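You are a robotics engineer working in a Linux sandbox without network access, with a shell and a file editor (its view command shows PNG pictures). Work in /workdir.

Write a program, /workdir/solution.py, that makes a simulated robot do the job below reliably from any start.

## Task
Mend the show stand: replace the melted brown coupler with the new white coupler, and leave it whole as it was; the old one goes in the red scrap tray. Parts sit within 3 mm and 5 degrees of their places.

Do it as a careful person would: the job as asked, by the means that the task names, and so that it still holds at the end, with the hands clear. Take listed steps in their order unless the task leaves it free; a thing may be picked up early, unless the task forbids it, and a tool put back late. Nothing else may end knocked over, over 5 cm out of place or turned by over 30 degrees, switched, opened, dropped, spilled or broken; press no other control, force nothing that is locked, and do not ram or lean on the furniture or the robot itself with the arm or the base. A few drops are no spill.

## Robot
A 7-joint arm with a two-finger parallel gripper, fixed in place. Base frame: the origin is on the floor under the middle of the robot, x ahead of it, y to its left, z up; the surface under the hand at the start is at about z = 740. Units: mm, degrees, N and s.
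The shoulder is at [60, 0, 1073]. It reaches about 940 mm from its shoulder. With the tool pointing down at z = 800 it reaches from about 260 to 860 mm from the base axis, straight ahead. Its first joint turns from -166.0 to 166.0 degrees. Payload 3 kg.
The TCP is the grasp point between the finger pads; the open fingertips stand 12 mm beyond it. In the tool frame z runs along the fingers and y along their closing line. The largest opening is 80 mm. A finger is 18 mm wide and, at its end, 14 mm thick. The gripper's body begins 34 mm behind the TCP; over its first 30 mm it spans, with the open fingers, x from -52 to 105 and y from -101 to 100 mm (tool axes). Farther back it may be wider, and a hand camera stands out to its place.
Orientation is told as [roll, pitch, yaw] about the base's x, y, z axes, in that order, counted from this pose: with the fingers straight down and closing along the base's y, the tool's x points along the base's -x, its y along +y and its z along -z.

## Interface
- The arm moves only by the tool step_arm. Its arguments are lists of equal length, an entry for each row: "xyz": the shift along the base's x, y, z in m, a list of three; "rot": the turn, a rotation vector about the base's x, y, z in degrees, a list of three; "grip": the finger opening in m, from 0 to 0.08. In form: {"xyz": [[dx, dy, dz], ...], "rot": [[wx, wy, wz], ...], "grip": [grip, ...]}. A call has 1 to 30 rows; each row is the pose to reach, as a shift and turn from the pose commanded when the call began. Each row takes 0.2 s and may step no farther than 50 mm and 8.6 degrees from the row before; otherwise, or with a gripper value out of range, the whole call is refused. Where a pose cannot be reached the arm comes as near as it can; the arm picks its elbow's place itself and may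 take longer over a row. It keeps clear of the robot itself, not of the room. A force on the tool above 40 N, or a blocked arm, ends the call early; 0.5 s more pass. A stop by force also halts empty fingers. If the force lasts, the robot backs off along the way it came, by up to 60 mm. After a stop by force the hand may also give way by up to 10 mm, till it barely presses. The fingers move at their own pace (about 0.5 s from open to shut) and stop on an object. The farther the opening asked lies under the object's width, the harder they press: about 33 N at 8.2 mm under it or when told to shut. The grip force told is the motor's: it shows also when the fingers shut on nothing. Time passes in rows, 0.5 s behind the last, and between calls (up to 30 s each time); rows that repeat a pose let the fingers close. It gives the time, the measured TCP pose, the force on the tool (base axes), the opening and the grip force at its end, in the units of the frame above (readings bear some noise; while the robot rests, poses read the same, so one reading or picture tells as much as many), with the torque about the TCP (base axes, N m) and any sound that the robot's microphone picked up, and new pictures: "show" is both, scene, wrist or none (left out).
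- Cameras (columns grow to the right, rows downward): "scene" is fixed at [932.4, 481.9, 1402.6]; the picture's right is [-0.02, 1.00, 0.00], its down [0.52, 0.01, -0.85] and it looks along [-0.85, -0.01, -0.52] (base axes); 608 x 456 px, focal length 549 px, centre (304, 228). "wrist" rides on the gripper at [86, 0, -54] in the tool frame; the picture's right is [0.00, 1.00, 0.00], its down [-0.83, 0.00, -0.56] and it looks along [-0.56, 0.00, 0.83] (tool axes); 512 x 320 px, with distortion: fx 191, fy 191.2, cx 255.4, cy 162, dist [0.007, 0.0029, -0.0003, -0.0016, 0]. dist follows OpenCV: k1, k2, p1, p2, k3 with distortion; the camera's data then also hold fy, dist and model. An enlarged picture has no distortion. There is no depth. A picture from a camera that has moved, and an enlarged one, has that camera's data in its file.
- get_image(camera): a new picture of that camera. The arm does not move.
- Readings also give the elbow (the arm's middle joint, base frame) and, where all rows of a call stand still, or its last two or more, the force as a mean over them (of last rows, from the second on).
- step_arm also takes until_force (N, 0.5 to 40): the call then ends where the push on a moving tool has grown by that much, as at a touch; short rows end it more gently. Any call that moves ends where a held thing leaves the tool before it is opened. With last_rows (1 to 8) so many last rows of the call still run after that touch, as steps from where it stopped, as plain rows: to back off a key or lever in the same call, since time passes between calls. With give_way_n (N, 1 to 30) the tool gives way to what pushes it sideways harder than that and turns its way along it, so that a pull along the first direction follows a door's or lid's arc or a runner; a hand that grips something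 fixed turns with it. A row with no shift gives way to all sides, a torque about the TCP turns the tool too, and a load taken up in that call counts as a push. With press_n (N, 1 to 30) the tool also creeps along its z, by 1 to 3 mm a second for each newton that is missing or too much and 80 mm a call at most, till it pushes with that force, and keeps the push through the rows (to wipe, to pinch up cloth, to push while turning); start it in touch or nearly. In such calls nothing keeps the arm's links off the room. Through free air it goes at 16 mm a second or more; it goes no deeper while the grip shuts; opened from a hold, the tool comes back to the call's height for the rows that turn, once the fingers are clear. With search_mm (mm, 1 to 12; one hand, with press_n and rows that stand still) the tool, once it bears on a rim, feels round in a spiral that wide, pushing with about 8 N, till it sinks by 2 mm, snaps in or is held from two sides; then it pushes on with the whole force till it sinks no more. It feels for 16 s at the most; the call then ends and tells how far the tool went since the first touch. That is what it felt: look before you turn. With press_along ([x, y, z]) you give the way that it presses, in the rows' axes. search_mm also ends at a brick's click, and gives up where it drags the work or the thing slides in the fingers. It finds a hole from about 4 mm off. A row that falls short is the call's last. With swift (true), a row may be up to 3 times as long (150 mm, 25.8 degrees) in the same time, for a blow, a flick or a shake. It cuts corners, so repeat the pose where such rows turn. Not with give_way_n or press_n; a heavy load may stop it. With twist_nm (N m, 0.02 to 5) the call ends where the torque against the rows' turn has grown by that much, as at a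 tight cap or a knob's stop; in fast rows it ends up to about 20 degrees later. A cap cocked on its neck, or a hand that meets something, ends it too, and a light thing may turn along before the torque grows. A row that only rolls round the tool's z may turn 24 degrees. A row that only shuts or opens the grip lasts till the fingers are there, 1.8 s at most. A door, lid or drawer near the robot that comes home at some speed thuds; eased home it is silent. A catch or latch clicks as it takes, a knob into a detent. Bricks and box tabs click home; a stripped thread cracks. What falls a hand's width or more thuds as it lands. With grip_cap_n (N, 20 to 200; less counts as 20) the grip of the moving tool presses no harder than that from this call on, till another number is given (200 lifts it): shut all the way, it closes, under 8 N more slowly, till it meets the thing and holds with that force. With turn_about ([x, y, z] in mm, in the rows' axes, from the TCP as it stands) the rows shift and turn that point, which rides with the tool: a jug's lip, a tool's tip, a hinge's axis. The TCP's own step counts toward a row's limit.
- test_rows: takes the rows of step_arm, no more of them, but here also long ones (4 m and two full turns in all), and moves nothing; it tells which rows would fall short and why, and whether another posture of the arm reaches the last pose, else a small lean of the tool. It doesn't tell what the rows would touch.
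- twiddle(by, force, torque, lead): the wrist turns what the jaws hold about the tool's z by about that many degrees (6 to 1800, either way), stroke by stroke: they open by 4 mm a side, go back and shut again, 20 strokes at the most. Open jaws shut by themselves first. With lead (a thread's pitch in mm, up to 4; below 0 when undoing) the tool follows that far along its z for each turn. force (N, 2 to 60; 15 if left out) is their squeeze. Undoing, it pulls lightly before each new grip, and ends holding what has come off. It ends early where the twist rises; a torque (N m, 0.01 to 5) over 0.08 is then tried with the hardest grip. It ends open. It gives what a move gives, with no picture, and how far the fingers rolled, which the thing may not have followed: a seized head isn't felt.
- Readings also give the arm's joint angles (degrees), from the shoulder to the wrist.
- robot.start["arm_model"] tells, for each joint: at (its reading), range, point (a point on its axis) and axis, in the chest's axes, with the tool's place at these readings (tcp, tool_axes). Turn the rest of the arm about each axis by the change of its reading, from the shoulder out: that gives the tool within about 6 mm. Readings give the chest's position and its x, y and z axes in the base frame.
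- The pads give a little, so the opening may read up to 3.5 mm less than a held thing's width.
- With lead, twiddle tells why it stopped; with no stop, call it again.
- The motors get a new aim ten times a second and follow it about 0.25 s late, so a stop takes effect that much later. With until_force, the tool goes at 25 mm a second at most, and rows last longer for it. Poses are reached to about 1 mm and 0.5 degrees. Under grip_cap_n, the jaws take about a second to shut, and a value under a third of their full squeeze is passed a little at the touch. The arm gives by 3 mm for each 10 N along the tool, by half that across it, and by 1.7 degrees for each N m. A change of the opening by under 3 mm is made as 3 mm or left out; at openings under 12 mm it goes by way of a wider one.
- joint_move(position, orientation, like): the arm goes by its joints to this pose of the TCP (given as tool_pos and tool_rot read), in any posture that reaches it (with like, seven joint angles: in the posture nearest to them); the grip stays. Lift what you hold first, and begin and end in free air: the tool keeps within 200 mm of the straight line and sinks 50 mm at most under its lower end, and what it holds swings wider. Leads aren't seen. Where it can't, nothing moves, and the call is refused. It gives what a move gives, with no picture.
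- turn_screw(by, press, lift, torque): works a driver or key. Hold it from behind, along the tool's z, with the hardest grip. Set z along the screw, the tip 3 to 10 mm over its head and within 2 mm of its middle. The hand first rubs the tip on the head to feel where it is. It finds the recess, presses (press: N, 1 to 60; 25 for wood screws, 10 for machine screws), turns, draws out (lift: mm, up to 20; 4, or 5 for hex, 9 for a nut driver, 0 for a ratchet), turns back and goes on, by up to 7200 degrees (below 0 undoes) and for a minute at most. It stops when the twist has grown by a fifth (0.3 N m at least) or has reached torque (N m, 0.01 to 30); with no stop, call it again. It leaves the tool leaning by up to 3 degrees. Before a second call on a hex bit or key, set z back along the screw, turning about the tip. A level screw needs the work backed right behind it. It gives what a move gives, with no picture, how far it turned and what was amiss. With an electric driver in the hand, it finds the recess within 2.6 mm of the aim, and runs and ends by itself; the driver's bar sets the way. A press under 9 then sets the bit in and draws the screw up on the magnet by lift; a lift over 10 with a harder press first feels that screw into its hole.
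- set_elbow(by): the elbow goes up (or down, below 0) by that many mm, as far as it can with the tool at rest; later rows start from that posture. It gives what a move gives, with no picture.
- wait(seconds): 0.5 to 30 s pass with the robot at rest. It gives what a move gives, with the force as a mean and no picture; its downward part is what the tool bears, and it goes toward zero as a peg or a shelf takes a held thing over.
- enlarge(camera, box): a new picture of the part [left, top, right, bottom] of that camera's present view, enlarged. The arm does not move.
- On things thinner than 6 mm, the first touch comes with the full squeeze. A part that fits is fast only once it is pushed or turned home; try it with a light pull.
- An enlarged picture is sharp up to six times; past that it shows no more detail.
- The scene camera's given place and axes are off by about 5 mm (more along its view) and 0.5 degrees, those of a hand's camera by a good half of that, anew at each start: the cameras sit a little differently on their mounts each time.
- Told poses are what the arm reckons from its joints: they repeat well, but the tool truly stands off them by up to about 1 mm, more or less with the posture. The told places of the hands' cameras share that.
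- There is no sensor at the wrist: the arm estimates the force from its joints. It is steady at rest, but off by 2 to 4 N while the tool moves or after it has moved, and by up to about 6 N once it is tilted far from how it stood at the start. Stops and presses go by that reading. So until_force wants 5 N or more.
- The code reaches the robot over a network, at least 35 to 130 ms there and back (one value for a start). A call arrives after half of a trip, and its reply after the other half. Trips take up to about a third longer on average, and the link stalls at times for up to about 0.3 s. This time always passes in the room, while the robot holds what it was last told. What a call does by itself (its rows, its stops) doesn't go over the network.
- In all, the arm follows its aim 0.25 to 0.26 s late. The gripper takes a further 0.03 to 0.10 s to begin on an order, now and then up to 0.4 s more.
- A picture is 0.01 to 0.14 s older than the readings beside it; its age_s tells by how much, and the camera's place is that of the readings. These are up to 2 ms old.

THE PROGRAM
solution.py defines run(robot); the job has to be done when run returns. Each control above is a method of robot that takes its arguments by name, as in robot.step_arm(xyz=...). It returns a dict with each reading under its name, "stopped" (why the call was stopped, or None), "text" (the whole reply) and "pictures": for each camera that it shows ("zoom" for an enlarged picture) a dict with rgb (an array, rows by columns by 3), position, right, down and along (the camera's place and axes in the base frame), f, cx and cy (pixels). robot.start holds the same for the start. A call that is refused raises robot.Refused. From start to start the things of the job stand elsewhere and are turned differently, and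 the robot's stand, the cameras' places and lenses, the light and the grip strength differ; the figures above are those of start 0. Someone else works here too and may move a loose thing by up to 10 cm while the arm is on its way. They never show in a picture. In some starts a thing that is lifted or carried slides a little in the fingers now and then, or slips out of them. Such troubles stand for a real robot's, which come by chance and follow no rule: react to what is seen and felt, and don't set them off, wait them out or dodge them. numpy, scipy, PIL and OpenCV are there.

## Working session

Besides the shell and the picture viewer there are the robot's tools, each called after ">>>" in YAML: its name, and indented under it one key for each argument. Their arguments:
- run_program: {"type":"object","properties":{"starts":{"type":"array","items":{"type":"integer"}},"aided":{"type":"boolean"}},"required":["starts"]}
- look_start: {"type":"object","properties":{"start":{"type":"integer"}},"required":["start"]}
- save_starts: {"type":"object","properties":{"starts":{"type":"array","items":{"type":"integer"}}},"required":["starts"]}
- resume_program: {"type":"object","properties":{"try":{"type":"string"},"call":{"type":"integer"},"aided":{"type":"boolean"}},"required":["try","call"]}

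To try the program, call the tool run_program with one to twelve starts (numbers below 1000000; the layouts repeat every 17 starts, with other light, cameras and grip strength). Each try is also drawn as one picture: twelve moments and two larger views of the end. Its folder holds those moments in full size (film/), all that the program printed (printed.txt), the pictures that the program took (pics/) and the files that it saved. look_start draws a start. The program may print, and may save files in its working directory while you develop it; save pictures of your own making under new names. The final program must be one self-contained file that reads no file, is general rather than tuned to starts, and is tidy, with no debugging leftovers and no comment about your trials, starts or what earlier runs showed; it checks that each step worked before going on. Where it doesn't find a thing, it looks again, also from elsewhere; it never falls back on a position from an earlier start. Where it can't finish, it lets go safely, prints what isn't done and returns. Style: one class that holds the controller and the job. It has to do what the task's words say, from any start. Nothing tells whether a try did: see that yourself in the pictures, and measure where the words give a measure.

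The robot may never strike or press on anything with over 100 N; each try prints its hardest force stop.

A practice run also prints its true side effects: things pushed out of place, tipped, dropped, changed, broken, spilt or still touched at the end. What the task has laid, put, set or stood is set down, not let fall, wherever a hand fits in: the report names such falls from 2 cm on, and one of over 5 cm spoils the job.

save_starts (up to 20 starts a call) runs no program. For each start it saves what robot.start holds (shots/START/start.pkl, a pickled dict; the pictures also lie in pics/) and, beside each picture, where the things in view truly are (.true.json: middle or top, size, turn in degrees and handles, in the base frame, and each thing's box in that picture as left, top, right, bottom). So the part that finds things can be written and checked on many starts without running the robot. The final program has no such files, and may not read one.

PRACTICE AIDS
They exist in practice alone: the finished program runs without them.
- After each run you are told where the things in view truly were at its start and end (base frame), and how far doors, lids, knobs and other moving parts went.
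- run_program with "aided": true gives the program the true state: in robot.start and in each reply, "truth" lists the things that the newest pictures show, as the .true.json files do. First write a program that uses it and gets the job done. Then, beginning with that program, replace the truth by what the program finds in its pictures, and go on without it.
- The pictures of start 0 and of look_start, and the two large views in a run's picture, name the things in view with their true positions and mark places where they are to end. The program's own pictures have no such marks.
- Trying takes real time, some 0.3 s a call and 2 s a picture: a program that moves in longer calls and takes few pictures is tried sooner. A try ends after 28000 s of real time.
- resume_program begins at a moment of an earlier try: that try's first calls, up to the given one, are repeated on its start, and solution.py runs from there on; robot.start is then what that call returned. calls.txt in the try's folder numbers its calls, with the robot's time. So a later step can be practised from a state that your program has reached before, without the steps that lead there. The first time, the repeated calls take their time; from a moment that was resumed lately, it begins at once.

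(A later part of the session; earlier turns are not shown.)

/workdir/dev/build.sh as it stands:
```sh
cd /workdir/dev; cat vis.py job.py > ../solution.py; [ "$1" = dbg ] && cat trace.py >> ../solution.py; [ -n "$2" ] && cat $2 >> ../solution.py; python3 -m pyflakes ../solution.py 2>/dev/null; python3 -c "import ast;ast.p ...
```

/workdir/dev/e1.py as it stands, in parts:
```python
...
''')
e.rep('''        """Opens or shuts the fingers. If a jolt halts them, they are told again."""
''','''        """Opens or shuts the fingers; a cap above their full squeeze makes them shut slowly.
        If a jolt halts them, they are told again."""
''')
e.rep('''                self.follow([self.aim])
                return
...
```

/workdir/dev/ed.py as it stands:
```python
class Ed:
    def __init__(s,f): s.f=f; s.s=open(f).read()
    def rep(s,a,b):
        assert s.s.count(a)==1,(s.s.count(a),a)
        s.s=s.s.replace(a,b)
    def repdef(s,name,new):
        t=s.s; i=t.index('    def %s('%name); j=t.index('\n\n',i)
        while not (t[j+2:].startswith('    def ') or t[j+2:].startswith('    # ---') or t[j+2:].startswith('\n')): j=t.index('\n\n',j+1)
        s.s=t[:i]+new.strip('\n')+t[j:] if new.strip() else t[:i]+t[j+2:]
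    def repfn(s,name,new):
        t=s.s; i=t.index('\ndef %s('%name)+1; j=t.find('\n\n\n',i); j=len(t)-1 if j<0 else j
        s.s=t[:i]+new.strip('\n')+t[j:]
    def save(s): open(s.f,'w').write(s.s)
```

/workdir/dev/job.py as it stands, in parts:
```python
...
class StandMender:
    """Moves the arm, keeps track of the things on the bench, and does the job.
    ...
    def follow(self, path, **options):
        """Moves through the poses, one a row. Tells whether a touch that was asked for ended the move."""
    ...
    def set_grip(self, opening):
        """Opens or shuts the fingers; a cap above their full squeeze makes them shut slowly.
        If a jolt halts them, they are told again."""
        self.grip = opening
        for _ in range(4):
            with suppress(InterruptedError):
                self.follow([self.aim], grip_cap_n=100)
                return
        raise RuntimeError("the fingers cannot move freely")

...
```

>>> run_program:
  starts: [253,263]

```text
start 253: the program ran to its end; ended at 240 s after 197 calls; force stops 0; side effects: none; picture: runs/043_start253/film.png
truly, at the start (base frame, mm): new white coupler middle [183.0, 419.0, 747.0], turned -50.0 degrees; teal platter middle [10.0, 590.0, 814.0], turned 0.0 degrees; model lighthouse middle [10.0, 590.0, 866.0], turned 0.0 degrees; scrap tray top [195.0, 612.0, 744.0], turned 0.0 degrees
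truly, at the end (base frame, mm): teal platter middle [10.0, 590.0, 814.0], turned 0.0 degrees; model lighthouse middle [10.0, 589.0, 866.0], turned 0.0 degrees; melted brown coupler middle [194.0, 612.0, 751.0], turned -4.0 degrees; scrap tray top [195.0, 613.0, 744.0], turned 0.0 degrees; red scrap tray middle [195.0, 613.0, 755.0], turned 0.0 degrees; show stand leaflet middle [107.0, 815.0, 873.0], turned 10.0 degrees
The stand is mended.

start 263: the program ran to its end; ended at 232 s after 195 calls; force stops 0; side effects: none; picture: runs/043_start263/film.png
truly, at the start (base frame, mm): new white coupler middle [329.0, 508.0, 747.0], turned 124.0 degrees; teal platter middle [210.0, 590.0, 814.0], turned 0.0 degrees; model lighthouse middle [210.0, 590.0, 866.0], turned 0.0 degrees; scrap tray top [451.0, 507.0, 744.0], turned -94.0 degrees
truly, at the end (base frame, mm): teal platter middle [210.0, 590.0, 814.0], turned 0.0 degrees; model lighthouse middle [209.0, 590.0, 866.0], turned 0.0 degrees; melted brown coupler middle [447.0, 508.0, 751.0], turned -36.0 degrees; scrap tray top [451.0, 507.0, 744.0], turned -94.0 degrees; red scrap tray middle [451.0, 507.0, 755.0], turned -94.0 degrees; show stand leaflet middle [272.0, 863.0, 873.0], turned 6.0 degrees
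The stand is mended.
```

```bash
cd /workdir/runs; grep -A1 "> take" 043_start253/log.txt | cut -c1-200; grep -n "grip_cap" 043_start253/log.txt | cut -c1-160 | head -40; grep -A2 "> take" 042_start253/log.txt | cut -c1-200; cat 043_start253/calls.txt | sed -n 145,160p
```

```text
37 > take lighthouse
     follow {'grip_cap_n': 100} [10.0 590.2 879.7 y94 t0.1] F[0.7, -0.1, 0.6] op20.8 g34.5 t38.6  
--
68 > take platter
     follow {'grip_cap_n': 100} [10.4 589.9 821.9 y94 t0.1] F[0.2, 0.7, 0.5] op39.9 g33.7 t69.2  
--
102 > take old coupler
     follow {'grip_cap_n': 100} [10.2 590.0 792.5 y94 t0.2] F[0.8, -0.6, -0.4] op27.4 g34.4 t103.1  
--
139 > take new coupler
     follow {'grip_cap_n': 100} [182.7 418.3 753.9 y95 t0.2] F[-1.0, 0.8, 1.3] op27.1 g33.9 t140.1  
--
186 > take platter
     follow {'grip_cap_n': 100} [-64.5 410.6 765.7 y94 t0.2] F[0.1, -0.4, 1.6] op39.9 g33.5 t187.0  
--
217 > take lighthouse
     follow {'grip_cap_n': 100} [-169.8 665.1 797.7 y49 t0.3] F[0.1, 1.2, 0.1] op20.8 g34.1 t218.2  
5:     follow {'grip_cap_n': 100} [15.8 519.4 1080.2 y94 t24.8] F[0.5, 1.5, -0.4] op0.0 g26.5 t26.6  
11:     follow {'grip_cap_n': 100} [15.8 519.4 1080.2 y94 t24.8] F[0.5, 1.5, -0.3] op79.9 g0.2 t29.9  
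15:     follow {'grip_cap_n': 100} [15.8 519.4 1080.2 y94 t24.8] F[0.4, 1.5, -0.3] op54.8 g0.2 t31.0  
21:     follow {'grip_cap_n': 100} [10.0 590.2 879.7 y94 t0.1] F[0.7, -0.1, 0.6] op20.8 g34.5 t38.6  
31:     follow {'grip_cap_n': 100} [-169.8 664.9 797.6 y94 t0.1] F[0.5, 1.1, 0.6] op54.8 g0.1 t51.7  
35:     follow {'grip_cap_n': 100} [15.6 519.4 1079.6 y94 t25.0] F[-0.1, 0.6, -0.8] op0.0 g26.6 t58.2  
40:     follow {'grip_cap_n': 100} [15.6 519.4 1079.6 y94 t25.0] F[-0.2, 0.6, -0.8] op79.9 g0.0 t60.6  
44:     follow {'grip_cap_n': 100} [15.6 519.4 1079.6 y94 t25.0] F[-0.1, 0.6, -0.8] op70.0 g0.0 t61.5  
50:     follow {'grip_cap_n': 100} [10.4 589.9 821.9 y94 t0.1] F[0.2, 0.7, 0.5] op39.9 g33.7 t69.2  
59:     follow {'grip_cap_n': 100} [-65.0 410.4 765.8 y94 t0.1] F[1.0, 0.9, 0.3] op70.0 g0.0 t82.2  
61:     follow {'grip_cap_n': 100} [-64.6 409.3 820.7 y94 t0.1] F[-0.1, 0.8, -0.1] op41.9 g0.1 t85.4  
67:     follow {'grip_cap_n': 100} [15.4 520.5 1079.5 y94 t25.2] F[-0.5, 0.3, -0.2] op0.0 g26.8 t91.7  
73:     follow {'grip_cap_n': 100} [15.4 520.5 1079.5 y94 t25.2] F[-0.5, 0.2, -0.3] op79.9 g0.1 t94.1  
77:     follow {'grip_cap_n': 100} [15.4 520.5 1079.5 y94 t25.2] F[-0.6, 0.2, -0.2] op41.9 g0.1 t95.2  
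83:     follow {'grip_cap_n': 100} [10.2 590.0 792.5 y94 t0.2] F[0.8, -0.6, -0.4] op27.4 g34.4 t103.1  
93:     follow {'grip_cap_n': 100} [196.0 612.5 758.2 y90 t2.1] F[-0.5, 0.1, 0.1] op38.3 g0.1 t121.3  
97:     follow {'grip_cap_n': 100} [15.0 519.6 1080.1 y95 t24.9] F[-0.1, 0.4, -1.1] op0.0 g24.7 t128.3  
103:     follow {'grip_cap_n': 100} [15.0 519.6 1080.1 y95 t24.9] F[-0.1, 0.5, -1.0] op79.9 g0.1 t130.9  
107:     follow {'grip_cap_n': 100} [15.0 519.6 1080.1 y95 t24.9] F[-0.1, 0.5, -1.1] op41.9 g0.1 t132.1  
113:     follow {'grip_cap_n': 100} [182.7 418.3 753.9 y95 t0.2] F[-1.0, 0.8, 1.3] op27.1 g33.9 t140.1  
124:     follow {'grip_cap_n': 100} [10.7 589.4 801.2 y144 t0.6] F[-0.3, 0.6, -0.1] op41.9 g0.1 t157.4  
127:     follow {'grip_cap_n': 100} [10.8 589.1 855.9 y144 t0.6] F[0.9, 0.1, -0.4] op0.0 g25.2 t161.0  
129:     follow {'grip_cap_n': 100} [10.5 588.9 854.7 y144 t0.2] F[1.0, -0.2, -1.1] op41.9 g0.0 t170.8  
133:     follow {'grip_cap_n': 100} [15.2 519.5 1079.8 y94 t25.1] F[-0.6, -0.1, 0.3] op0.0 g26.5 t175.8  
138:     follow {'grip_cap_n': 100} [15.2 519.5 1079.8 y94 t25.1] F[-0.6, -0.1, 0.3] op79.9 g0.0 t178.0  
142:     follow {'grip_cap_n': 100} [15.2 519.5 1079.8 y94 t25.1] F[-0.5, -0.1, 0.3] op70.0 g0.0 t179.1  
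148:     follow {'grip_cap_n': 100} [-64.5 410.6 765.7 y94 t0.2] F[0.1, -0.4, 1.6] op39.9 g33.5 t187.0  
157:     follow {'grip_cap_n': 100} [9.9 590.2 821.7 y94 t0.2] F[0.5, -0.2, 0.9] op70.0 g0.0 t200.2  
161:     follow {'grip_cap_n': 100} [15.1 519.5 1079.9 y94 t25.0] F[0.4, -0.3, -0.2] op0.0 g26.5 t205.9  
165:     follow {'grip_cap_n': 100} [15.1 519.5 1079.9 y94 t25.0] F[0.3, -0.3, -0.2] op79.5 g0.0 t207.7  
169:     follow {'grip_cap_n': 100} [15.1 519.5 1079.9 y94 t25.0] F[0.3, -0.3, -0.2] op54.5 g0.1 t208.9  
175:     follow {'grip_cap_n': 100} [-169.8 665.1 797.7 y49 t0.3] F[0.1, 1.2, 0.1] op20.8 g34.1 t218.2  
184:     follow {'grip_cap_n': 100} [10.2 589.2 879.8 y49 t0.3] F[0.6, 0.5, 0.7] op54.8 g0.0 t231.6  
188:     follow {'grip_cap_n': 100} [15.1 519.8 1080.2 y94 t24.8] F[0.2, 0.0, 0.3] op0.0 g26.3 t238.0  
191:     follow {'grip_cap_n': 100} [15.1 519.8 1080.2 y94 t24.8] F[0.2, 0.0, 0.3] op79.9 g0.1 t239.8  
36 > take lighthouse
     #5 examine lighthouse -> True q0.82 [9.9 589.4 844.8 y94 t1.2] inhand [0.3 -0.3 -56.9 y-0 t1.4] op20.8
     free_spot [-64.6 409.6 740.0 y-0 t0.0]
--
66 > take platter
     #14 examine platter -> True q0.80 [10.9 588.9 818.3 y94 t0.1] inhand [0.0 -0.4 -26.0 y0 t0.0] op39.9
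     free_spot [-64.6 409.6 740.0 y-0 t0.0]
--
100 > take old coupler
     follow {} [10.7 590.1 815.3 y94 t0.1] F[-0.5, 1.0, -0.3] op27.4  pop
     #25 examine old coupler -> True q0.66 [10.9 589.4 808.2 y0 t0.1] hue -0.95 -0.86 -0.32 inhand [-0.8 -0.1 -7.1 y-94 t0.2] op27.4
--
136 > take new coupler
     #36 examine new coupler -> True q0.63 [183.5 419.0 754.2 y70 t0.0] hue -0.20 -0.17 -0.13 inhand [-0.4 0.0 -13.8 y-24 t0.4] op27.1
139 > push_on new coupler
--
180 > take platter
     follow {} [-64.6 410.0 765.9 y94 t0.4] F[0.7, 0.0, -1.3] op39.9 stopped in row 1: the force on the tool passed its limit at  
     #46 examine platter -> True q0.92 [-64.2 409.8 753.8 y94 t0.2] inhand [-0.2 -0.3 -26.7 y0 t0.6] op39.9
--
212 > take lighthouse
     #55 examine lighthouse -> True q0.80 [-169.3 665.5 755.3 y94 t1.9] inhand [0.8 -0.3 -56.8 y45 t2.1] op20.8
216 > offer [10.5 590.3 822.0 y94 t0.0] 
145 178.0 s step_arm
146 178.1 s get_image
147 179.1 s step_arm
148 179.3 s test_rows
149 182.3 s step_arm
150 182.4 s enlarge
151 185.8 s step_arm
152 185.9 s enlarge
153 187.0 s step_arm
154 189.0 s step_arm
155 189.1 s enlarge
156 189.2 s test_rows
157 194.6 s step_arm
158 194.7 s enlarge
159 196.2 s step_arm
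160 199.0 s step_arm
```

```bash
cd /workdir/dev; python3 - <<'P'
from ed import Ed
e=Ed('job.py')
e.rep('''        """Opens or shuts the fingers; a cap above their full squeeze makes them shut slowly.
        If a jolt halts them, they are told again."""
''','''        """Opens or shuts the fingers. If a jolt halts them, they are told again."""
''')
e.rep("self.follow([self.aim], grip_cap_n=100)","self.follow([self.aim])")
e.save()
P
cat > faults.py <<'P'


# ---- forced faults
_run2 = run
def run(robot):
    import random
    rnd = random.Random(int(abs(robot.start['tool_pos'][0]) * 10))
    n = dict(pics=0, rise=0, offers=0)
    blind = rnd.choice([1, 2, 3]); quit_at = rnd.choice([1, 2, 3, 4, 5, 6])
    get = robot.get_image
    class R:
        def __getattr__(s, k): return getattr(robot, k)
        def get_image(s, camera):
            r = get(camera=camera); n['pics'] += 1
            if camera == 'scene' or n['pics'] <= 2 * blind - 1:
                r['pictures'][camera]['rgb'] = np.full_like(r['pictures'][camera]['rgb'], 90)
            return r
    rise0, offer0 = StandMender.rise, StandMender.offer
    def rise(self, *a):
        n['rise'] += 1
        if n['rise'] == 1: raise InterruptedError('forced')
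        return rise0(self, *a)
    def offer(self, *a, **k):
        n['offers'] += 1
        r = offer0(self, *a, **k)
        if n['offers'] == quit_at: raise RuntimeError('forced')
        return r
    StandMender.rise, StandMender.offer = rise, offer
    print('blind', blind, 'quit', quit_at)
    try: _run2(R())
    finally: StandMender.rise, StandMender.offer = rise0, offer0
P
sh build.sh dbg faults.py
```

```text
1220 ../solution.py
```

>>> run_program:
  starts: [251,252,254,255,257,261]

```text
start 251: the program ran to its end; ended at 152 s after 127 calls; force stops 0; side effects: none; picture: runs/044_start251/film.png
truly, at the start (base frame, mm): new white coupler middle [289.0, 728.0, 747.0], turned -15.0 degrees; teal platter middle [160.0, 690.0, 814.0], turned 0.0 degrees; model lighthouse middle [160.0, 690.0, 866.0], turned 0.0 degrees; scrap tray top [411.0, 631.0, 744.0], turned 132.0 degrees; red scrap tray middle [411.0, 631.0, 755.0], turned 132.0 degrees
truly, at the end (base frame, mm): new white coupler middle [289.0, 728.0, 747.0], turned -15.0 degrees; teal platter middle [85.0, 511.0, 757.0], turned 0.0 degrees; model lighthouse middle [-30.0, 646.0, 784.0], turned 15.0 degrees; melted brown coupler middle [266.0, 524.0, 747.0], turned 1.0 degrees; scrap tray top [411.0, 631.0, 744.0], turned 132.0 degrees; red scrap tray middle [411.0, 631.0, 755.0], turned 132.0 degrees; black plug middle [514.0, 633.0, 746.0], turned 0.0 degrees; black plug middle [556.0, 633.0, 746.0], turned 0.0 degrees; black lead middle [535.0, 745.0, 743.0]; yellow plug middle [599.0, 633.0, 746.0], turned 0.0 degrees; show stand leaflet middle [177.0, 922.0, 873.0], turned 1.0 degrees
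blind 3 quit 3
Trying again: forced
Stopped: forced. Not done: put the old coupler in the tray, push the new coupler on, put the platter back, put the lighthouse back, check the tray.

start 252: the program ran to its end; ended at 225 s after 188 calls; force stops 0; side effects: none; picture: runs/044_start252/film.png
truly, at the start (base frame, mm): new white coupler middle [148.0, 521.0, 747.0], turned -10.0 degrees; teal platter middle [60.0, 690.0, 814.0], turned 0.0 degrees; model lighthouse middle [60.0, 690.0, 866.0], turned 0.0 degrees; scrap tray top [312.0, 587.0, 744.0], turned -104.0 degrees; red scrap tray middle [312.0, 587.0, 755.0], turned -104.0 degrees
truly, at the end (base frame, mm): new white coupler middle [60.0, 690.0, 794.0], turned -1.0 degrees; teal platter middle [-15.0, 510.0, 757.0], turned 0.0 degrees; model lighthouse middle [-130.0, 645.0, 784.0], turned 30.0 degrees; melted brown coupler middle [315.0, 583.0, 751.0], turned 46.0 degrees; scrap tray top [312.0, 587.0, 744.0], turned -104.0 degrees; red scrap tray middle [312.0, 587.0, 755.0], turned -104.0 degrees
blind 3 quit 5
Trying again: forced
Stopped: forced. Not done: put the platter back, put the lighthouse back, check the tray.

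start 254: the program ran to its end; ended at 223 s after 178 calls; force stops 0; side effects: none; picture: runs/044_start254/film.png
truly, at the start (base frame, mm): new white coupler middle [228.0, 526.0, 747.0], turned -94.0 degrees; teal platter middle [110.0, 590.0, 814.0], turned 0.0 degrees; model lighthouse middle [110.0, 590.0, 866.0], turned 0.0 degrees; scrap tray top [295.0, 612.0, 744.0], turned 0.0 degrees
truly, at the end (base frame, mm): new white coupler middle [236.0, 440.0, 747.0], turned -136.0 degrees; teal platter middle [35.0, 411.0, 757.0], turned 2.0 degrees; model lighthouse middle [-70.0, 667.0, 784.0], turned 3.0 degrees; melted brown coupler middle [291.0, 613.0, 751.0], turned 5.0 degrees; scrap tray top [296.0, 612.0, 744.0], turned 0.0 degrees; red scrap tray middle [296.0, 612.0, 755.0], turned 0.0 degrees; black plug middle [464.0, 533.0, 746.0], turned 0.0 degrees; black plug middle [507.0, 533.0, 746.0], turned 0.0 degrees; black lead middle [485.0, 645.0, 743.0]; yellow plug middle [549.0, 533.0, 746.0], turned 0.0 degrees; yellow plug middle [592.0, 533.0, 746.0], turned 0.0 degrees
blind 1 quit 4
Trying again: forced
Trying again: the platter slipped out of the fingers
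Stopped: forced. Not done: push the new coupler on, put the platter back, put the lighthouse back, check the tray.

start 255: the program ran to its end; ended at 259 s after 208 calls; force stops 0; side effects: none; picture: runs/044_start255/film.png
truly, at the start (base frame, mm): new white coupler middle [242.0, 380.0, 747.0], turned 79.0 degrees; teal platter middle [110.0, 590.0, 814.0], turned 0.0 degrees; model lighthouse middle [110.0, 590.0, 866.0], turned 0.0 degrees; scrap tray top [328.0, 573.0, 744.0], turned -99.0 degrees; show stand leaflet middle [138.0, 866.0, 873.0], turned 15.0 degrees; red scrap tray middle [328.0, 573.0, 755.0], turned -99.0 degrees
truly, at the end (base frame, mm): teal platter middle [111.0, 591.0, 814.0], turned 0.0 degrees; model lighthouse middle [-80.0, 544.0, 784.0], turned 81.0 degrees; melted brown coupler middle [329.0, 571.0, 751.0], turned 56.0 degrees; scrap tray top [328.0, 573.0, 744.0], turned -99.0 degrees; show stand leaflet middle [138.0, 866.0, 873.0], turned 15.0 degrees
blind 1 quit 6
Trying again: forced
Stopped: forced. Not done: put the lighthouse back, check the tray.

start 257: the program ran to its end; ended at 201 s after 165 calls; force stops 0; side effects: none; picture: runs/044_start257/film.png
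truly, at the start (base frame, mm): new white coupler middle [269.0, 576.0, 747.0], turned -133.0 degrees; teal platter middle [160.0, 690.0, 814.0], turned 0.0 degrees; model lighthouse middle [160.0, 690.0, 866.0], turned 0.0 degrees; scrap tray top [345.0, 712.0, 744.0], turned 0.0 degrees
truly, at the end (base frame, mm): new white coupler middle [250.0, 514.0, 747.0], turned -134.0 degrees; teal platter middle [85.0, 510.0, 757.0], turned 0.0 degrees; model lighthouse middle [-30.0, 646.0, 784.0], turned 15.0 degrees; melted brown coupler middle [341.0, 712.0, 751.0], turned -7.0 degrees; scrap tray top [345.0, 712.0, 744.0], turned 0.0 degrees; red scrap tray middle [345.0, 712.0, 755.0], turned 0.0 degrees; black plug middle [514.0, 633.0, 746.0], turned 0.0 degrees; black plug middle [556.0, 633.0, 746.0], turned 0.0 degrees; black lead middle [535.0, 745.0, 743.0]; yellow plug middle [599.0, 633.0, 746.0], turned 0.0 degrees
blind 3 quit 4
Trying again: forced
Stopped: forced. Not done: push the new coupler on, put the platter back, put the lighthouse back, check the tray.

start 261: the program ran to its end; ended at 79 s after 64 calls; force stops 0; side effects: none; picture: runs/044_start261/film.png
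truly, at the start (base frame, mm): new white coupler middle [731.0, 358.0, 747.0], turned 142.0 degrees; teal platter middle [601.0, 445.0, 814.0], turned -45.0 degrees; model lighthouse middle [601.0, 445.0, 866.0], turned -45.0 degrees; scrap tray top [709.0, 197.0, 744.0], turned 72.0 degrees
truly, at the end (base frame, mm): new white coupler middle [731.0, 358.0, 747.0], turned 142.0 degrees; teal platter middle [601.0, 445.0, 814.0], turned -45.0 degrees; model lighthouse middle [526.0, 265.0, 784.0], turned -45.0 degrees; scrap tray top [709.0, 197.0, 744.0], turned 72.0 degrees; red scrap tray middle [709.0, 197.0, 755.0], turned 72.0 degrees; black plug middle [811.0, 155.0, 746.0], turned -45.0 degrees; black plug middle [841.0, 125.0, 746.0], turned -45.0 degrees
blind 1 quit 1
Trying again: forced
Stopped: forced. Not done: take the lighthouse off, take the platter off, look at the old coupler, put the old coupler in the tray, push the new coupler on, put the platter back, put the lighthouse back, check the tray.
```

```bash
cd /workdir/dev; sh build.sh dbg
```

```text
1189 ../solution.py
```

>>> run_program:
  starts: [264,265,266,267,268,269,270,271,272,273,274,275]

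```text
start 264: the program ran to its end; ended at 231 s after 195 calls; force stops 0; side effects: none; picture: runs/045_start264/film.png
truly, at the start (base frame, mm): new white coupler middle [352.0, 667.0, 747.0], turned -123.0 degrees; teal platter middle [210.0, 590.0, 814.0], turned 0.0 degrees; model lighthouse middle [210.0, 590.0, 866.0], turned 0.0 degrees; scrap tray top [462.0, 496.0, 744.0], turned -47.0 degrees
truly, at the end (base frame, mm): teal platter middle [211.0, 591.0, 814.0], turned 0.0 degrees; model lighthouse middle [211.0, 591.0, 866.0], turned -1.0 degrees; melted brown coupler middle [463.0, 495.0, 751.0], turned -1.0 degrees; scrap tray top [462.0, 496.0, 744.0], turned -47.0 degrees; show stand leaflet middle [297.0, 829.0, 873.0], turned 2.0 degrees; red scrap tray middle [462.0, 496.0, 755.0], turned -47.0 degrees
The stand is mended.

start 265: the program ran to its end; ended at 239 s after 195 calls; force stops 0; side effects: none; picture: runs/045_start265/film.png
truly, at the start (base frame, mm): new white coupler middle [325.0, 595.0, 747.0], turned -147.0 degrees; teal platter middle [160.0, 590.0, 814.0], turned 0.0 degrees; model lighthouse middle [160.0, 590.0, 866.0], turned 0.0 degrees; scrap tray top [311.0, 446.0, 744.0], turned -91.0 degrees
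truly, at the end (base frame, mm): teal platter middle [160.0, 590.0, 814.0], turned 0.0 degrees; model lighthouse middle [160.0, 590.0, 866.0], turned 0.0 degrees; melted brown coupler middle [313.0, 447.0, 751.0], turned -36.0 degrees; scrap tray top [311.0, 446.0, 744.0], turned -91.0 degrees; red scrap tray middle [311.0, 446.0, 755.0], turned -91.0 degrees; show stand leaflet middle [163.0, 846.0, 873.0], turned 0.0 degrees
The stand is mended.

start 266: the program ran to its end; ended at 227 s after 195 calls; force stops 0; side effects: none; picture: runs/045_start266/film.png
truly, at the start (base frame, mm): new white coupler middle [311.0, 438.0, 747.0], turned -75.0 degrees; teal platter middle [160.0, 640.0, 814.0], turned 0.0 degrees; model lighthouse middle [160.0, 640.0, 866.0], turned 0.0 degrees; scrap tray top [372.0, 648.0, 744.0], turned -81.0 degrees
truly, at the end (base frame, mm): teal platter middle [161.0, 640.0, 814.0], turned 0.0 degrees; model lighthouse middle [161.0, 640.0, 866.0], turned 0.0 degrees; melted brown coupler middle [371.0, 652.0, 751.0], turned -43.0 degrees; scrap tray top [373.0, 649.0, 744.0], turned -81.0 degrees; red scrap tray middle [373.0, 649.0, 755.0], turned -81.0 degrees; show stand leaflet middle [193.0, 919.0, 873.0], turned -11.0 degrees
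The stand is mended.

start 267: the program ran to its end; ended at 242 s after 195 calls; force stops 0; side effects: none; picture: runs/045_start267/film.png
truly, at the start (base frame, mm): new white coupler middle [185.0, 479.0, 747.0], turned 40.0 degrees; teal platter middle [110.0, 640.0, 814.0], turned 0.0 degrees; model lighthouse middle [110.0, 640.0, 866.0], turned 0.0 degrees; scrap tray top [339.0, 617.0, 744.0], turned -59.0 degrees
truly, at the end (base frame, mm): teal platter middle [110.0, 641.0, 814.0], turned 0.0 degrees; model lighthouse middle [110.0, 641.0, 866.0], turned 0.0 degrees; melted brown coupler middle [338.0, 622.0, 751.0], turned -23.0 degrees; scrap tray top [339.0, 618.0, 744.0], turned -59.0 degrees; red scrap tray middle [339.0, 618.0, 755.0], turned -59.0 degrees; show stand leaflet middle [190.0, 900.0, 873.0], turned -9.0 degrees
The stand is mended.

start 268: the program ran to its end; ended at 239 s after 200 calls; force stops 0; side effects: none; picture: runs/045_start268/film.png
truly, at the start (base frame, mm): new white coupler middle [289.0, 728.0, 747.0], turned -15.0 degrees; teal platter middle [160.0, 690.0, 814.0], turned 0.0 degrees; model lighthouse middle [160.0, 690.0, 866.0], turned 0.0 degrees; scrap tray top [411.0, 631.0, 744.0], turned 132.0 degrees
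truly, at the end (base frame, mm): teal platter middle [160.0, 691.0, 814.0], turned 0.0 degrees; model lighthouse middle [160.0, 691.0, 866.0], turned 0.0 degrees; melted brown coupler middle [411.0, 631.0, 751.0], turned 3.0 degrees; scrap tray top [411.0, 632.0, 744.0], turned 132.0 degrees; show stand leaflet middle [177.0, 922.0, 873.0], turned 1.0 degrees; red scrap tray middle [411.0, 632.0, 755.0], turned 132.0 degrees
The stand is mended.

start 269: the program ran to its end; ended at 231 s after 195 calls; force stops 0; side effects: none; picture: runs/045_start269/film.png
truly, at the start (base frame, mm): new white coupler middle [148.0, 521.0, 747.0], turned -10.0 degrees; teal platter middle [60.0, 690.0, 814.0], turned 0.0 degrees; model lighthouse middle [60.0, 690.0, 866.0], turned 0.0 degrees; scrap tray top [312.0, 587.0, 744.0], turned -104.0 degrees
truly, at the end (base frame, mm): teal platter middle [61.0, 690.0, 814.0], turned 0.0 degrees; model lighthouse middle [60.0, 689.0, 866.0], turned 2.0 degrees; melted brown coupler middle [313.0, 587.0, 751.0], turned 47.0 degrees; scrap tray top [312.0, 587.0, 744.0], turned -104.0 degrees; show stand leaflet middle [90.0, 953.0, 873.0], turned -1.0 degrees; red scrap tray middle [312.0, 587.0, 755.0], turned -104.0 degrees
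The stand is mended.

start 270: the program ran to its end; ended at 306 s after 303 calls; force stops 0; side effects: show model on the floor; picture: runs/045_start270/film.png
truly, at the start (base frame, mm): new white coupler middle [183.0, 419.0, 747.0], turned -50.0 degrees; teal platter middle [10.0, 590.0, 814.0], turned 0.0 degrees; model lighthouse middle [10.0, 590.0, 866.0], turned 0.0 degrees; scrap tray top [195.0, 612.0, 744.0], turned 0.0 degrees
truly, at the end (base frame, mm): teal platter middle [10.0, 591.0, 814.0], turned 0.0 degrees; melted brown coupler middle [192.0, 614.0, 751.0], turned -4.0 degrees; scrap tray top [195.0, 613.0, 744.0], turned 0.0 degrees; red scrap tray middle [195.0, 613.0, 755.0], turned 0.0 degrees; show stand leaflet middle [107.0, 815.0, 873.0], turned 10.0 degrees; black plug middle [364.0, 533.0, 746.0], turned 0.0 degrees
Trying again: the new coupler slipped out of the fingers
Stopped: the lighthouse is nowhere to be seen. Not done: put the lighthouse back, check the tray.

start 271: the program ran to its end; ended at 219 s after 195 calls; force stops 0; side effects: none; picture: runs/045_start271/film.png
truly, at the start (base frame, mm): new white coupler middle [228.0, 526.0, 747.0], turned -94.0 degrees; teal platter middle [110.0, 590.0, 814.0], turned 0.0 degrees; model lighthouse middle [110.0, 590.0, 866.0], turned 0.0 degrees; scrap tray top [295.0, 612.0, 744.0], turned 0.0 degrees
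truly, at the end (base frame, mm): teal platter middle [110.0, 591.0, 814.0], turned 0.0 degrees; model lighthouse middle [110.0, 591.0, 866.0], turned 5.0 degrees; melted brown coupler middle [296.0, 613.0, 751.0], turned -25.0 degrees; scrap tray top [296.0, 612.0, 744.0], turned 0.0 degrees; red scrap tray middle [296.0, 612.0, 755.0], turned 0.0 degrees; show stand leaflet middle [153.0, 861.0, 873.0], turned -15.0 degrees
The stand is mended.

start 272: the program ran to its end; ended at 244 s after 195 calls; force stops 0; side effects: none; picture: runs/045_start272/film.png
truly, at the start (base frame, mm): new white coupler middle [242.0, 380.0, 747.0], turned 79.0 degrees; teal platter middle [110.0, 590.0, 814.0], turned 0.0 degrees; model lighthouse middle [110.0, 590.0, 866.0], turned 0.0 degrees; scrap tray top [328.0, 573.0, 744.0], turned -99.0 degrees
truly, at the end (base frame, mm): teal platter middle [110.0, 590.0, 814.0], turned 0.0 degrees; model lighthouse middle [109.0, 590.0, 866.0], turned 1.0 degrees; melted brown coupler middle [329.0, 570.0, 751.0], turned 59.0 degrees; scrap tray top [328.0, 573.0, 744.0], turned -99.0 degrees; red scrap tray middle [328.0, 573.0, 755.0], turned -99.0 degrees; show stand leaflet middle [138.0, 866.0, 873.0], turned 15.0 degrees
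The stand is mended.

start 273: the program ran to its end; ended at 233 s after 197 calls; force stops 0; side effects: none; picture: runs/045_start273/film.png
truly, at the start (base frame, mm): new white coupler middle [307.0, 577.0, 747.0], turned 119.0 degrees; teal platter middle [160.0, 640.0, 814.0], turned 0.0 degrees; model lighthouse middle [160.0, 640.0, 866.0], turned 0.0 degrees; scrap tray top [306.0, 676.0, 744.0], turned -88.0 degrees
truly, at the end (base frame, mm): teal platter middle [160.0, 641.0, 814.0], turned 0.0 degrees; model lighthouse middle [161.0, 640.0, 866.0], turned 0.0 degrees; melted brown coupler middle [308.0, 679.0, 751.0], turned -65.0 degrees; scrap tray top [307.0, 677.0, 744.0], turned -88.0 degrees; red scrap tray middle [307.0, 677.0, 755.0], turned -88.0 degrees; show stand leaflet middle [184.0, 884.0, 873.0], turned 10.0 degrees
The stand is mended.

start 274: the program ran to its end; ended at 233 s after 195 calls; force stops 0; side effects: none; picture: runs/045_start274/film.png
truly, at the start (base frame, mm): new white coupler middle [269.0, 576.0, 747.0], turned -133.0 degrees; teal platter middle [160.0, 690.0, 814.0], turned 0.0 degrees; model lighthouse middle [160.0, 690.0, 866.0], turned 0.0 degrees; scrap tray top [345.0, 712.0, 744.0], turned 0.0 degrees
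truly, at the end (base frame, mm): teal platter middle [160.0, 690.0, 814.0], turned 0.0 degrees; model lighthouse middle [161.0, 690.0, 866.0], turned 0.0 degrees; melted brown coupler middle [344.0, 712.0, 751.0], turned -2.0 degrees; scrap tray top [345.0, 712.0, 744.0], turned 0.0 degrees; red scrap tray middle [345.0, 712.0, 755.0], turned 0.0 degrees; show stand leaflet middle [215.0, 971.0, 873.0], turned -13.0 degrees
The stand is mended.

start 275: the program ran to its end; ended at 225 s after 195 calls; force stops 0; side effects: none; picture: runs/045_start275/film.png
truly, at the start (base frame, mm): new white coupler middle [304.0, 678.0, 747.0], turned -82.0 degrees; teal platter middle [110.0, 640.0, 814.0], turned 0.0 degrees; model lighthouse middle [110.0, 640.0, 866.0], turned 0.0 degrees; scrap tray top [272.0, 477.0, 744.0], turned 157.0 degrees; red scrap tray middle [272.0, 477.0, 755.0], turned 157.0 degrees
truly, at the end (base frame, mm): teal platter middle [110.0, 640.0, 814.0], turned 0.0 degrees; model lighthouse middle [110.0, 639.0, 866.0], turned 0.0 degrees; melted brown coupler middle [270.0, 474.0, 751.0], turned -2.0 degrees; scrap tray top [272.0, 477.0, 744.0], turned 157.0 degrees; red scrap tray middle [272.0, 477.0, 755.0], turned 157.0 degrees; show stand leaflet middle [162.0, 895.0, 873.0], turned 16.0 degrees
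The stand is mended.
```

>>> run_program:
  starts: [276,277,278,279,280,281,282,283,284,285,286,287]

```text
start 276: the program ran to its end; ended at 224 s after 195 calls; force stops 0; side effects: none; picture: runs/046_start276/film.png
truly, at the start (base frame, mm): new white coupler middle [138.0, 487.0, 747.0], turned -90.0 degrees; teal platter middle [160.0, 590.0, 814.0], turned 0.0 degrees; model lighthouse middle [160.0, 590.0, 866.0], turned 0.0 degrees; scrap tray top [410.0, 547.0, 744.0], turned 70.0 degrees; red scrap tray middle [410.0, 547.0, 755.0], turned 70.0 degrees; black plug middle [514.0, 533.0, 746.0], turned 0.0 degrees
truly, at the end (base frame, mm): teal platter middle [161.0, 591.0, 814.0], turned 1.0 degrees; model lighthouse middle [161.0, 591.0, 866.0], turned 0.0 degrees; melted brown coupler middle [409.0, 545.0, 751.0], turned 49.0 degrees; scrap tray top [410.0, 547.0, 744.0], turned 70.0 degrees; show stand leaflet middle [265.0, 840.0, 873.0], turned 9.0 degrees; red scrap tray middle [410.0, 547.0, 755.0], turned 70.0 degrees
The stand is mended.

start 277: the program ran to its end; ended at 224 s after 195 calls; force stops 0; side effects: none; picture: runs/046_start277/film.png
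truly, at the start (base frame, mm): new white coupler middle [155.0, 561.0, 747.0], turned -128.0 degrees; teal platter middle [10.0, 690.0, 814.0], turned 0.0 degrees; model lighthouse middle [10.0, 690.0, 866.0], turned 0.0 degrees; scrap tray top [230.0, 667.0, 744.0], turned 151.0 degrees
truly, at the end (base frame, mm): teal platter middle [10.0, 691.0, 814.0], turned 0.0 degrees; model lighthouse middle [10.0, 691.0, 866.0], turned 0.0 degrees; melted brown coupler middle [232.0, 669.0, 751.0], turned -19.0 degrees; scrap tray top [230.0, 668.0, 744.0], turned 150.0 degrees; red scrap tray middle [230.0, 668.0, 755.0], turned 150.0 degrees; show stand leaflet middle [97.0, 948.0, 873.0], turned 2.0 degrees
The stand is mended.

start 278: the program ran to its end; ended at 233 s after 195 calls; force stops 0; side effects: none; picture: runs/046_start278/film.png
truly, at the start (base frame, mm): new white coupler middle [731.0, 358.0, 747.0], turned 142.0 degrees; teal platter middle [601.0, 445.0, 814.0], turned -45.0 degrees; model lighthouse middle [601.0, 445.0, 866.0], turned -45.0 degrees; scrap tray top [709.0, 197.0, 744.0], turned 72.0 degrees
truly, at the end (base frame, mm): teal platter middle [601.0, 445.0, 814.0], turned -45.0 degrees; model lighthouse middle [601.0, 445.0, 866.0], turned -45.0 degrees; melted brown coupler middle [707.0, 196.0, 751.0], turned -73.0 degrees; scrap tray top [709.0, 197.0, 744.0], turned 72.0 degrees; red scrap tray middle [709.0, 197.0, 755.0], turned 72.0 degrees; show stand leaflet middle [818.0, 645.0, 873.0], turned -44.0 degrees
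The stand is mended.

start 279: the program ran to its end; ended at 257 s after 215 calls; force stops 0; side effects: none; picture: runs/046_start279/film.png
truly, at the start (base frame, mm): new white coupler middle [320.0, 605.0, 747.0], turned 180.0 degrees; teal platter middle [60.0, 690.0, 814.0], turned 0.0 degrees; model lighthouse middle [60.0, 690.0, 866.0], turned 0.0 degrees; scrap tray top [245.0, 712.0, 744.0], turned 0.0 degrees
truly, at the end (base frame, mm): teal platter middle [61.0, 691.0, 814.0], turned 15.0 degrees; model lighthouse middle [61.0, 691.0, 866.0], turned 3.0 degrees; melted brown coupler middle [244.0, 708.0, 751.0], turned -1.0 degrees; scrap tray top [245.0, 712.0, 744.0], turned 0.0 degrees; red scrap tray middle [245.0, 712.0, 755.0], turned 0.0 degrees; show stand leaflet middle [147.0, 928.0, 873.0], turned -14.0 degrees
Trying again: the platter slipped out of the fingers
The stand is mended.

start 280: the program ran to its end; ended at 228 s after 195 calls; force stops 0; side effects: none; picture: runs/046_start280/film.png
truly, at the start (base frame, mm): new white coupler middle [329.0, 507.0, 747.0], turned 124.0 degrees; teal platter middle [210.0, 590.0, 814.0], turned 0.0 degrees; model lighthouse middle [210.0, 590.0, 866.0], turned 0.0 degrees; scrap tray top [451.0, 507.0, 744.0], turned -94.0 degrees
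truly, at the end (base frame, mm): teal platter middle [210.0, 590.0, 814.0], turned 0.0 degrees; model lighthouse middle [210.0, 590.0, 866.0], turned -1.0 degrees; melted brown coupler middle [450.0, 511.0, 751.0], turned -51.0 degrees; scrap tray top [452.0, 508.0, 744.0], turned -94.0 degrees; red scrap tray middle [452.0, 508.0, 755.0], turned -94.0 degrees; show stand leaflet middle [273.0, 863.0, 873.0], turned 6.0 degrees
The stand is mended.

start 281: the program ran to its end; ended at 221 s after 200 calls; force stops 1, the hardest at 40 N; side effects: none; picture: runs/046_start281/film.png
truly, at the start (base frame, mm): new white coupler middle [351.0, 667.0, 747.0], turned -123.0 degrees; teal platter middle [210.0, 590.0, 814.0], turned 0.0 degrees; model lighthouse middle [210.0, 590.0, 866.0], turned 0.0 degrees; scrap tray top [462.0, 496.0, 744.0], turned -46.0 degrees
truly, at the end (base frame, mm): teal platter middle [210.0, 590.0, 814.0], turned 0.0 degrees; model lighthouse middle [210.0, 590.0, 866.0], turned 0.0 degrees; melted brown coupler middle [462.0, 495.0, 751.0], turned -3.0 degrees; scrap tray top [463.0, 497.0, 744.0], turned -46.0 degrees; show stand leaflet middle [297.0, 829.0, 873.0], turned 2.0 degrees; red scrap tray middle [463.0, 497.0, 755.0], turned -46.0 degrees
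The stand is mended.

start 282: the program ran to its end; ended at 232 s after 197 calls; force stops 0; side effects: none; picture: runs/046_start282/film.png
truly, at the start (base frame, mm): new white coupler middle [325.0, 595.0, 747.0], turned -147.0 degrees; teal platter middle [160.0, 590.0, 814.0], turned 0.0 degrees; model lighthouse middle [160.0, 590.0, 866.0], turned 0.0 degrees; scrap tray top [311.0, 446.0, 744.0], turned -91.0 degrees
truly, at the end (base frame, mm): teal platter middle [160.0, 590.0, 814.0], turned 0.0 degrees; model lighthouse middle [159.0, 590.0, 866.0], turned 0.0 degrees; melted brown coupler middle [312.0, 446.0, 751.0], turned 72.0 degrees; scrap tray top [311.0, 446.0, 744.0], turned -91.0 degrees; red scrap tray middle [311.0, 446.0, 755.0], turned -91.0 degrees; show stand leaflet middle [163.0, 846.0, 873.0], turned 0.0 degrees
The stand is mended.

start 283: the program ran to its end; ended at 221 s after 195 calls; force stops 0; side effects: none; picture: runs/046_start283/film.png
truly, at the start (base frame, mm): new white coupler middle [311.0, 438.0, 747.0], turned -75.0 degrees; teal platter middle [160.0, 640.0, 814.0], turned 0.0 degrees; model lighthouse middle [160.0, 640.0, 866.0], turned 0.0 degrees; scrap tray top [372.0, 648.0, 744.0], turned -82.0 degrees
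truly, at the end (base frame, mm): teal platter middle [160.0, 640.0, 814.0], turned 0.0 degrees; model lighthouse middle [160.0, 640.0, 866.0], turned 0.0 degrees; melted brown coupler middle [373.0, 648.0, 751.0], turned -41.0 degrees; scrap tray top [373.0, 649.0, 744.0], turned -82.0 degrees; red scrap tray middle [373.0, 649.0, 755.0], turned -82.0 degrees; show stand leaflet middle [194.0, 919.0, 873.0], turned -11.0 degrees
The stand is mended.

start 284: the program ran to its end; ended at 231 s after 197 calls; force stops 0; side effects: none; picture: runs/046_start284/film.png
truly, at the start (base frame, mm): new white coupler middle [184.0, 479.0, 747.0], turned 40.0 degrees; teal platter middle [110.0, 640.0, 814.0], turned 0.0 degrees; model lighthouse middle [110.0, 640.0, 866.0], turned 0.0 degrees; scrap tray top [339.0, 617.0, 744.0], turned -59.0 degrees; red scrap tray middle [339.0, 617.0, 755.0], turned -59.0 degrees
truly, at the end (base frame, mm): teal platter middle [110.0, 641.0, 814.0], turned 0.0 degrees; model lighthouse middle [110.0, 641.0, 866.0], turned 0.0 degrees; melted brown coupler middle [339.0, 617.0, 751.0], turned -24.0 degrees; scrap tray top [339.0, 618.0, 744.0], turned -59.0 degrees; red scrap tray middle [339.0, 618.0, 755.0], turned -59.0 degrees; show stand leaflet middle [190.0, 900.0, 873.0], turned -9.0 degrees
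The stand is mended.

start 285: the program ran to its end; ended at 243 s after 204 calls; force stops 0; side effects: none; picture: runs/046_start285/film.png
truly, at the start (base frame, mm): new white coupler middle [289.0, 728.0, 747.0], turned -15.0 degrees; teal platter middle [160.0, 690.0, 814.0], turned 0.0 degrees; model lighthouse middle [160.0, 690.0, 866.0], turned 0.0 degrees; scrap tray top [411.0, 631.0, 744.0], turned 132.0 degrees
truly, at the end (base frame, mm): teal platter middle [160.0, 691.0, 814.0], turned 1.0 degrees; model lighthouse middle [160.0, 691.0, 866.0], turned 0.0 degrees; melted brown coupler middle [406.0, 631.0, 751.0], turned -8.0 degrees; scrap tray top [411.0, 631.0, 744.0], turned 132.0 degrees; show stand leaflet middle [177.0, 922.0, 873.0], turned 1.0 degrees; red scrap tray middle [411.0, 631.0, 755.0], turned 132.0 degrees
The stand is mended.

start 286: the program ran to its end; ended at 224 s after 195 calls; force stops 0; side effects: none; picture: runs/046_start286/film.png
truly, at the start (base frame, mm): new white coupler middle [148.0, 521.0, 747.0], turned -10.0 degrees; teal platter middle [60.0, 690.0, 814.0], turned 0.0 degrees; model lighthouse middle [60.0, 690.0, 866.0], turned 0.0 degrees; scrap tray top [312.0, 587.0, 744.0], turned -104.0 degrees
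truly, at the end (base frame, mm): teal platter middle [60.0, 691.0, 814.0], turned 0.0 degrees; model lighthouse middle [60.0, 691.0, 866.0], turned 4.0 degrees; melted brown coupler middle [317.0, 590.0, 751.0], turned 46.0 degrees; scrap tray top [312.0, 587.0, 744.0], turned -104.0 degrees; show stand leaflet middle [90.0, 953.0, 873.0], turned -1.0 degrees; red scrap tray middle [312.0, 587.0, 755.0], turned -104.0 degrees
The stand is mended.

start 287: the program ran to its end; ended at 241 s after 197 calls; force stops 0; side effects: none; picture: runs/046_start287/film.png
truly, at the start (base frame, mm): new white coupler middle [183.0, 419.0, 747.0], turned -50.0 degrees; teal platter middle [10.0, 590.0, 814.0], turned 0.0 degrees; model lighthouse middle [10.0, 590.0, 866.0], turned 0.0 degrees; scrap tray top [195.0, 612.0, 744.0], turned 0.0 degrees; black plug middle [364.0, 533.0, 746.0], turned 0.0 degrees; black plug middle [407.0, 533.0, 746.0], turned 0.0 degrees; red scrap tray middle [195.0, 612.0, 755.0], turned 0.0 degrees; yellow plug middle [449.0, 533.0, 746.0], turned 0.0 degrees; black lead middle [385.0, 645.0, 743.0]; yellow plug middle [492.0, 533.0, 746.0], turned 0.0 degrees
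truly, at the end (base frame, mm): teal platter middle [10.0, 591.0, 814.0], turned 0.0 degrees; model lighthouse middle [10.0, 591.0, 866.0], turned 0.0 degrees; melted brown coupler middle [196.0, 618.0, 751.0], turned -4.0 degrees; scrap tray top [195.0, 613.0, 744.0], turned 0.0 degrees; red scrap tray middle [195.0, 613.0, 755.0], turned 0.0 degrees; show stand leaflet middle [107.0, 815.0, 873.0], turned 10.0 degrees
The stand is mended.
```

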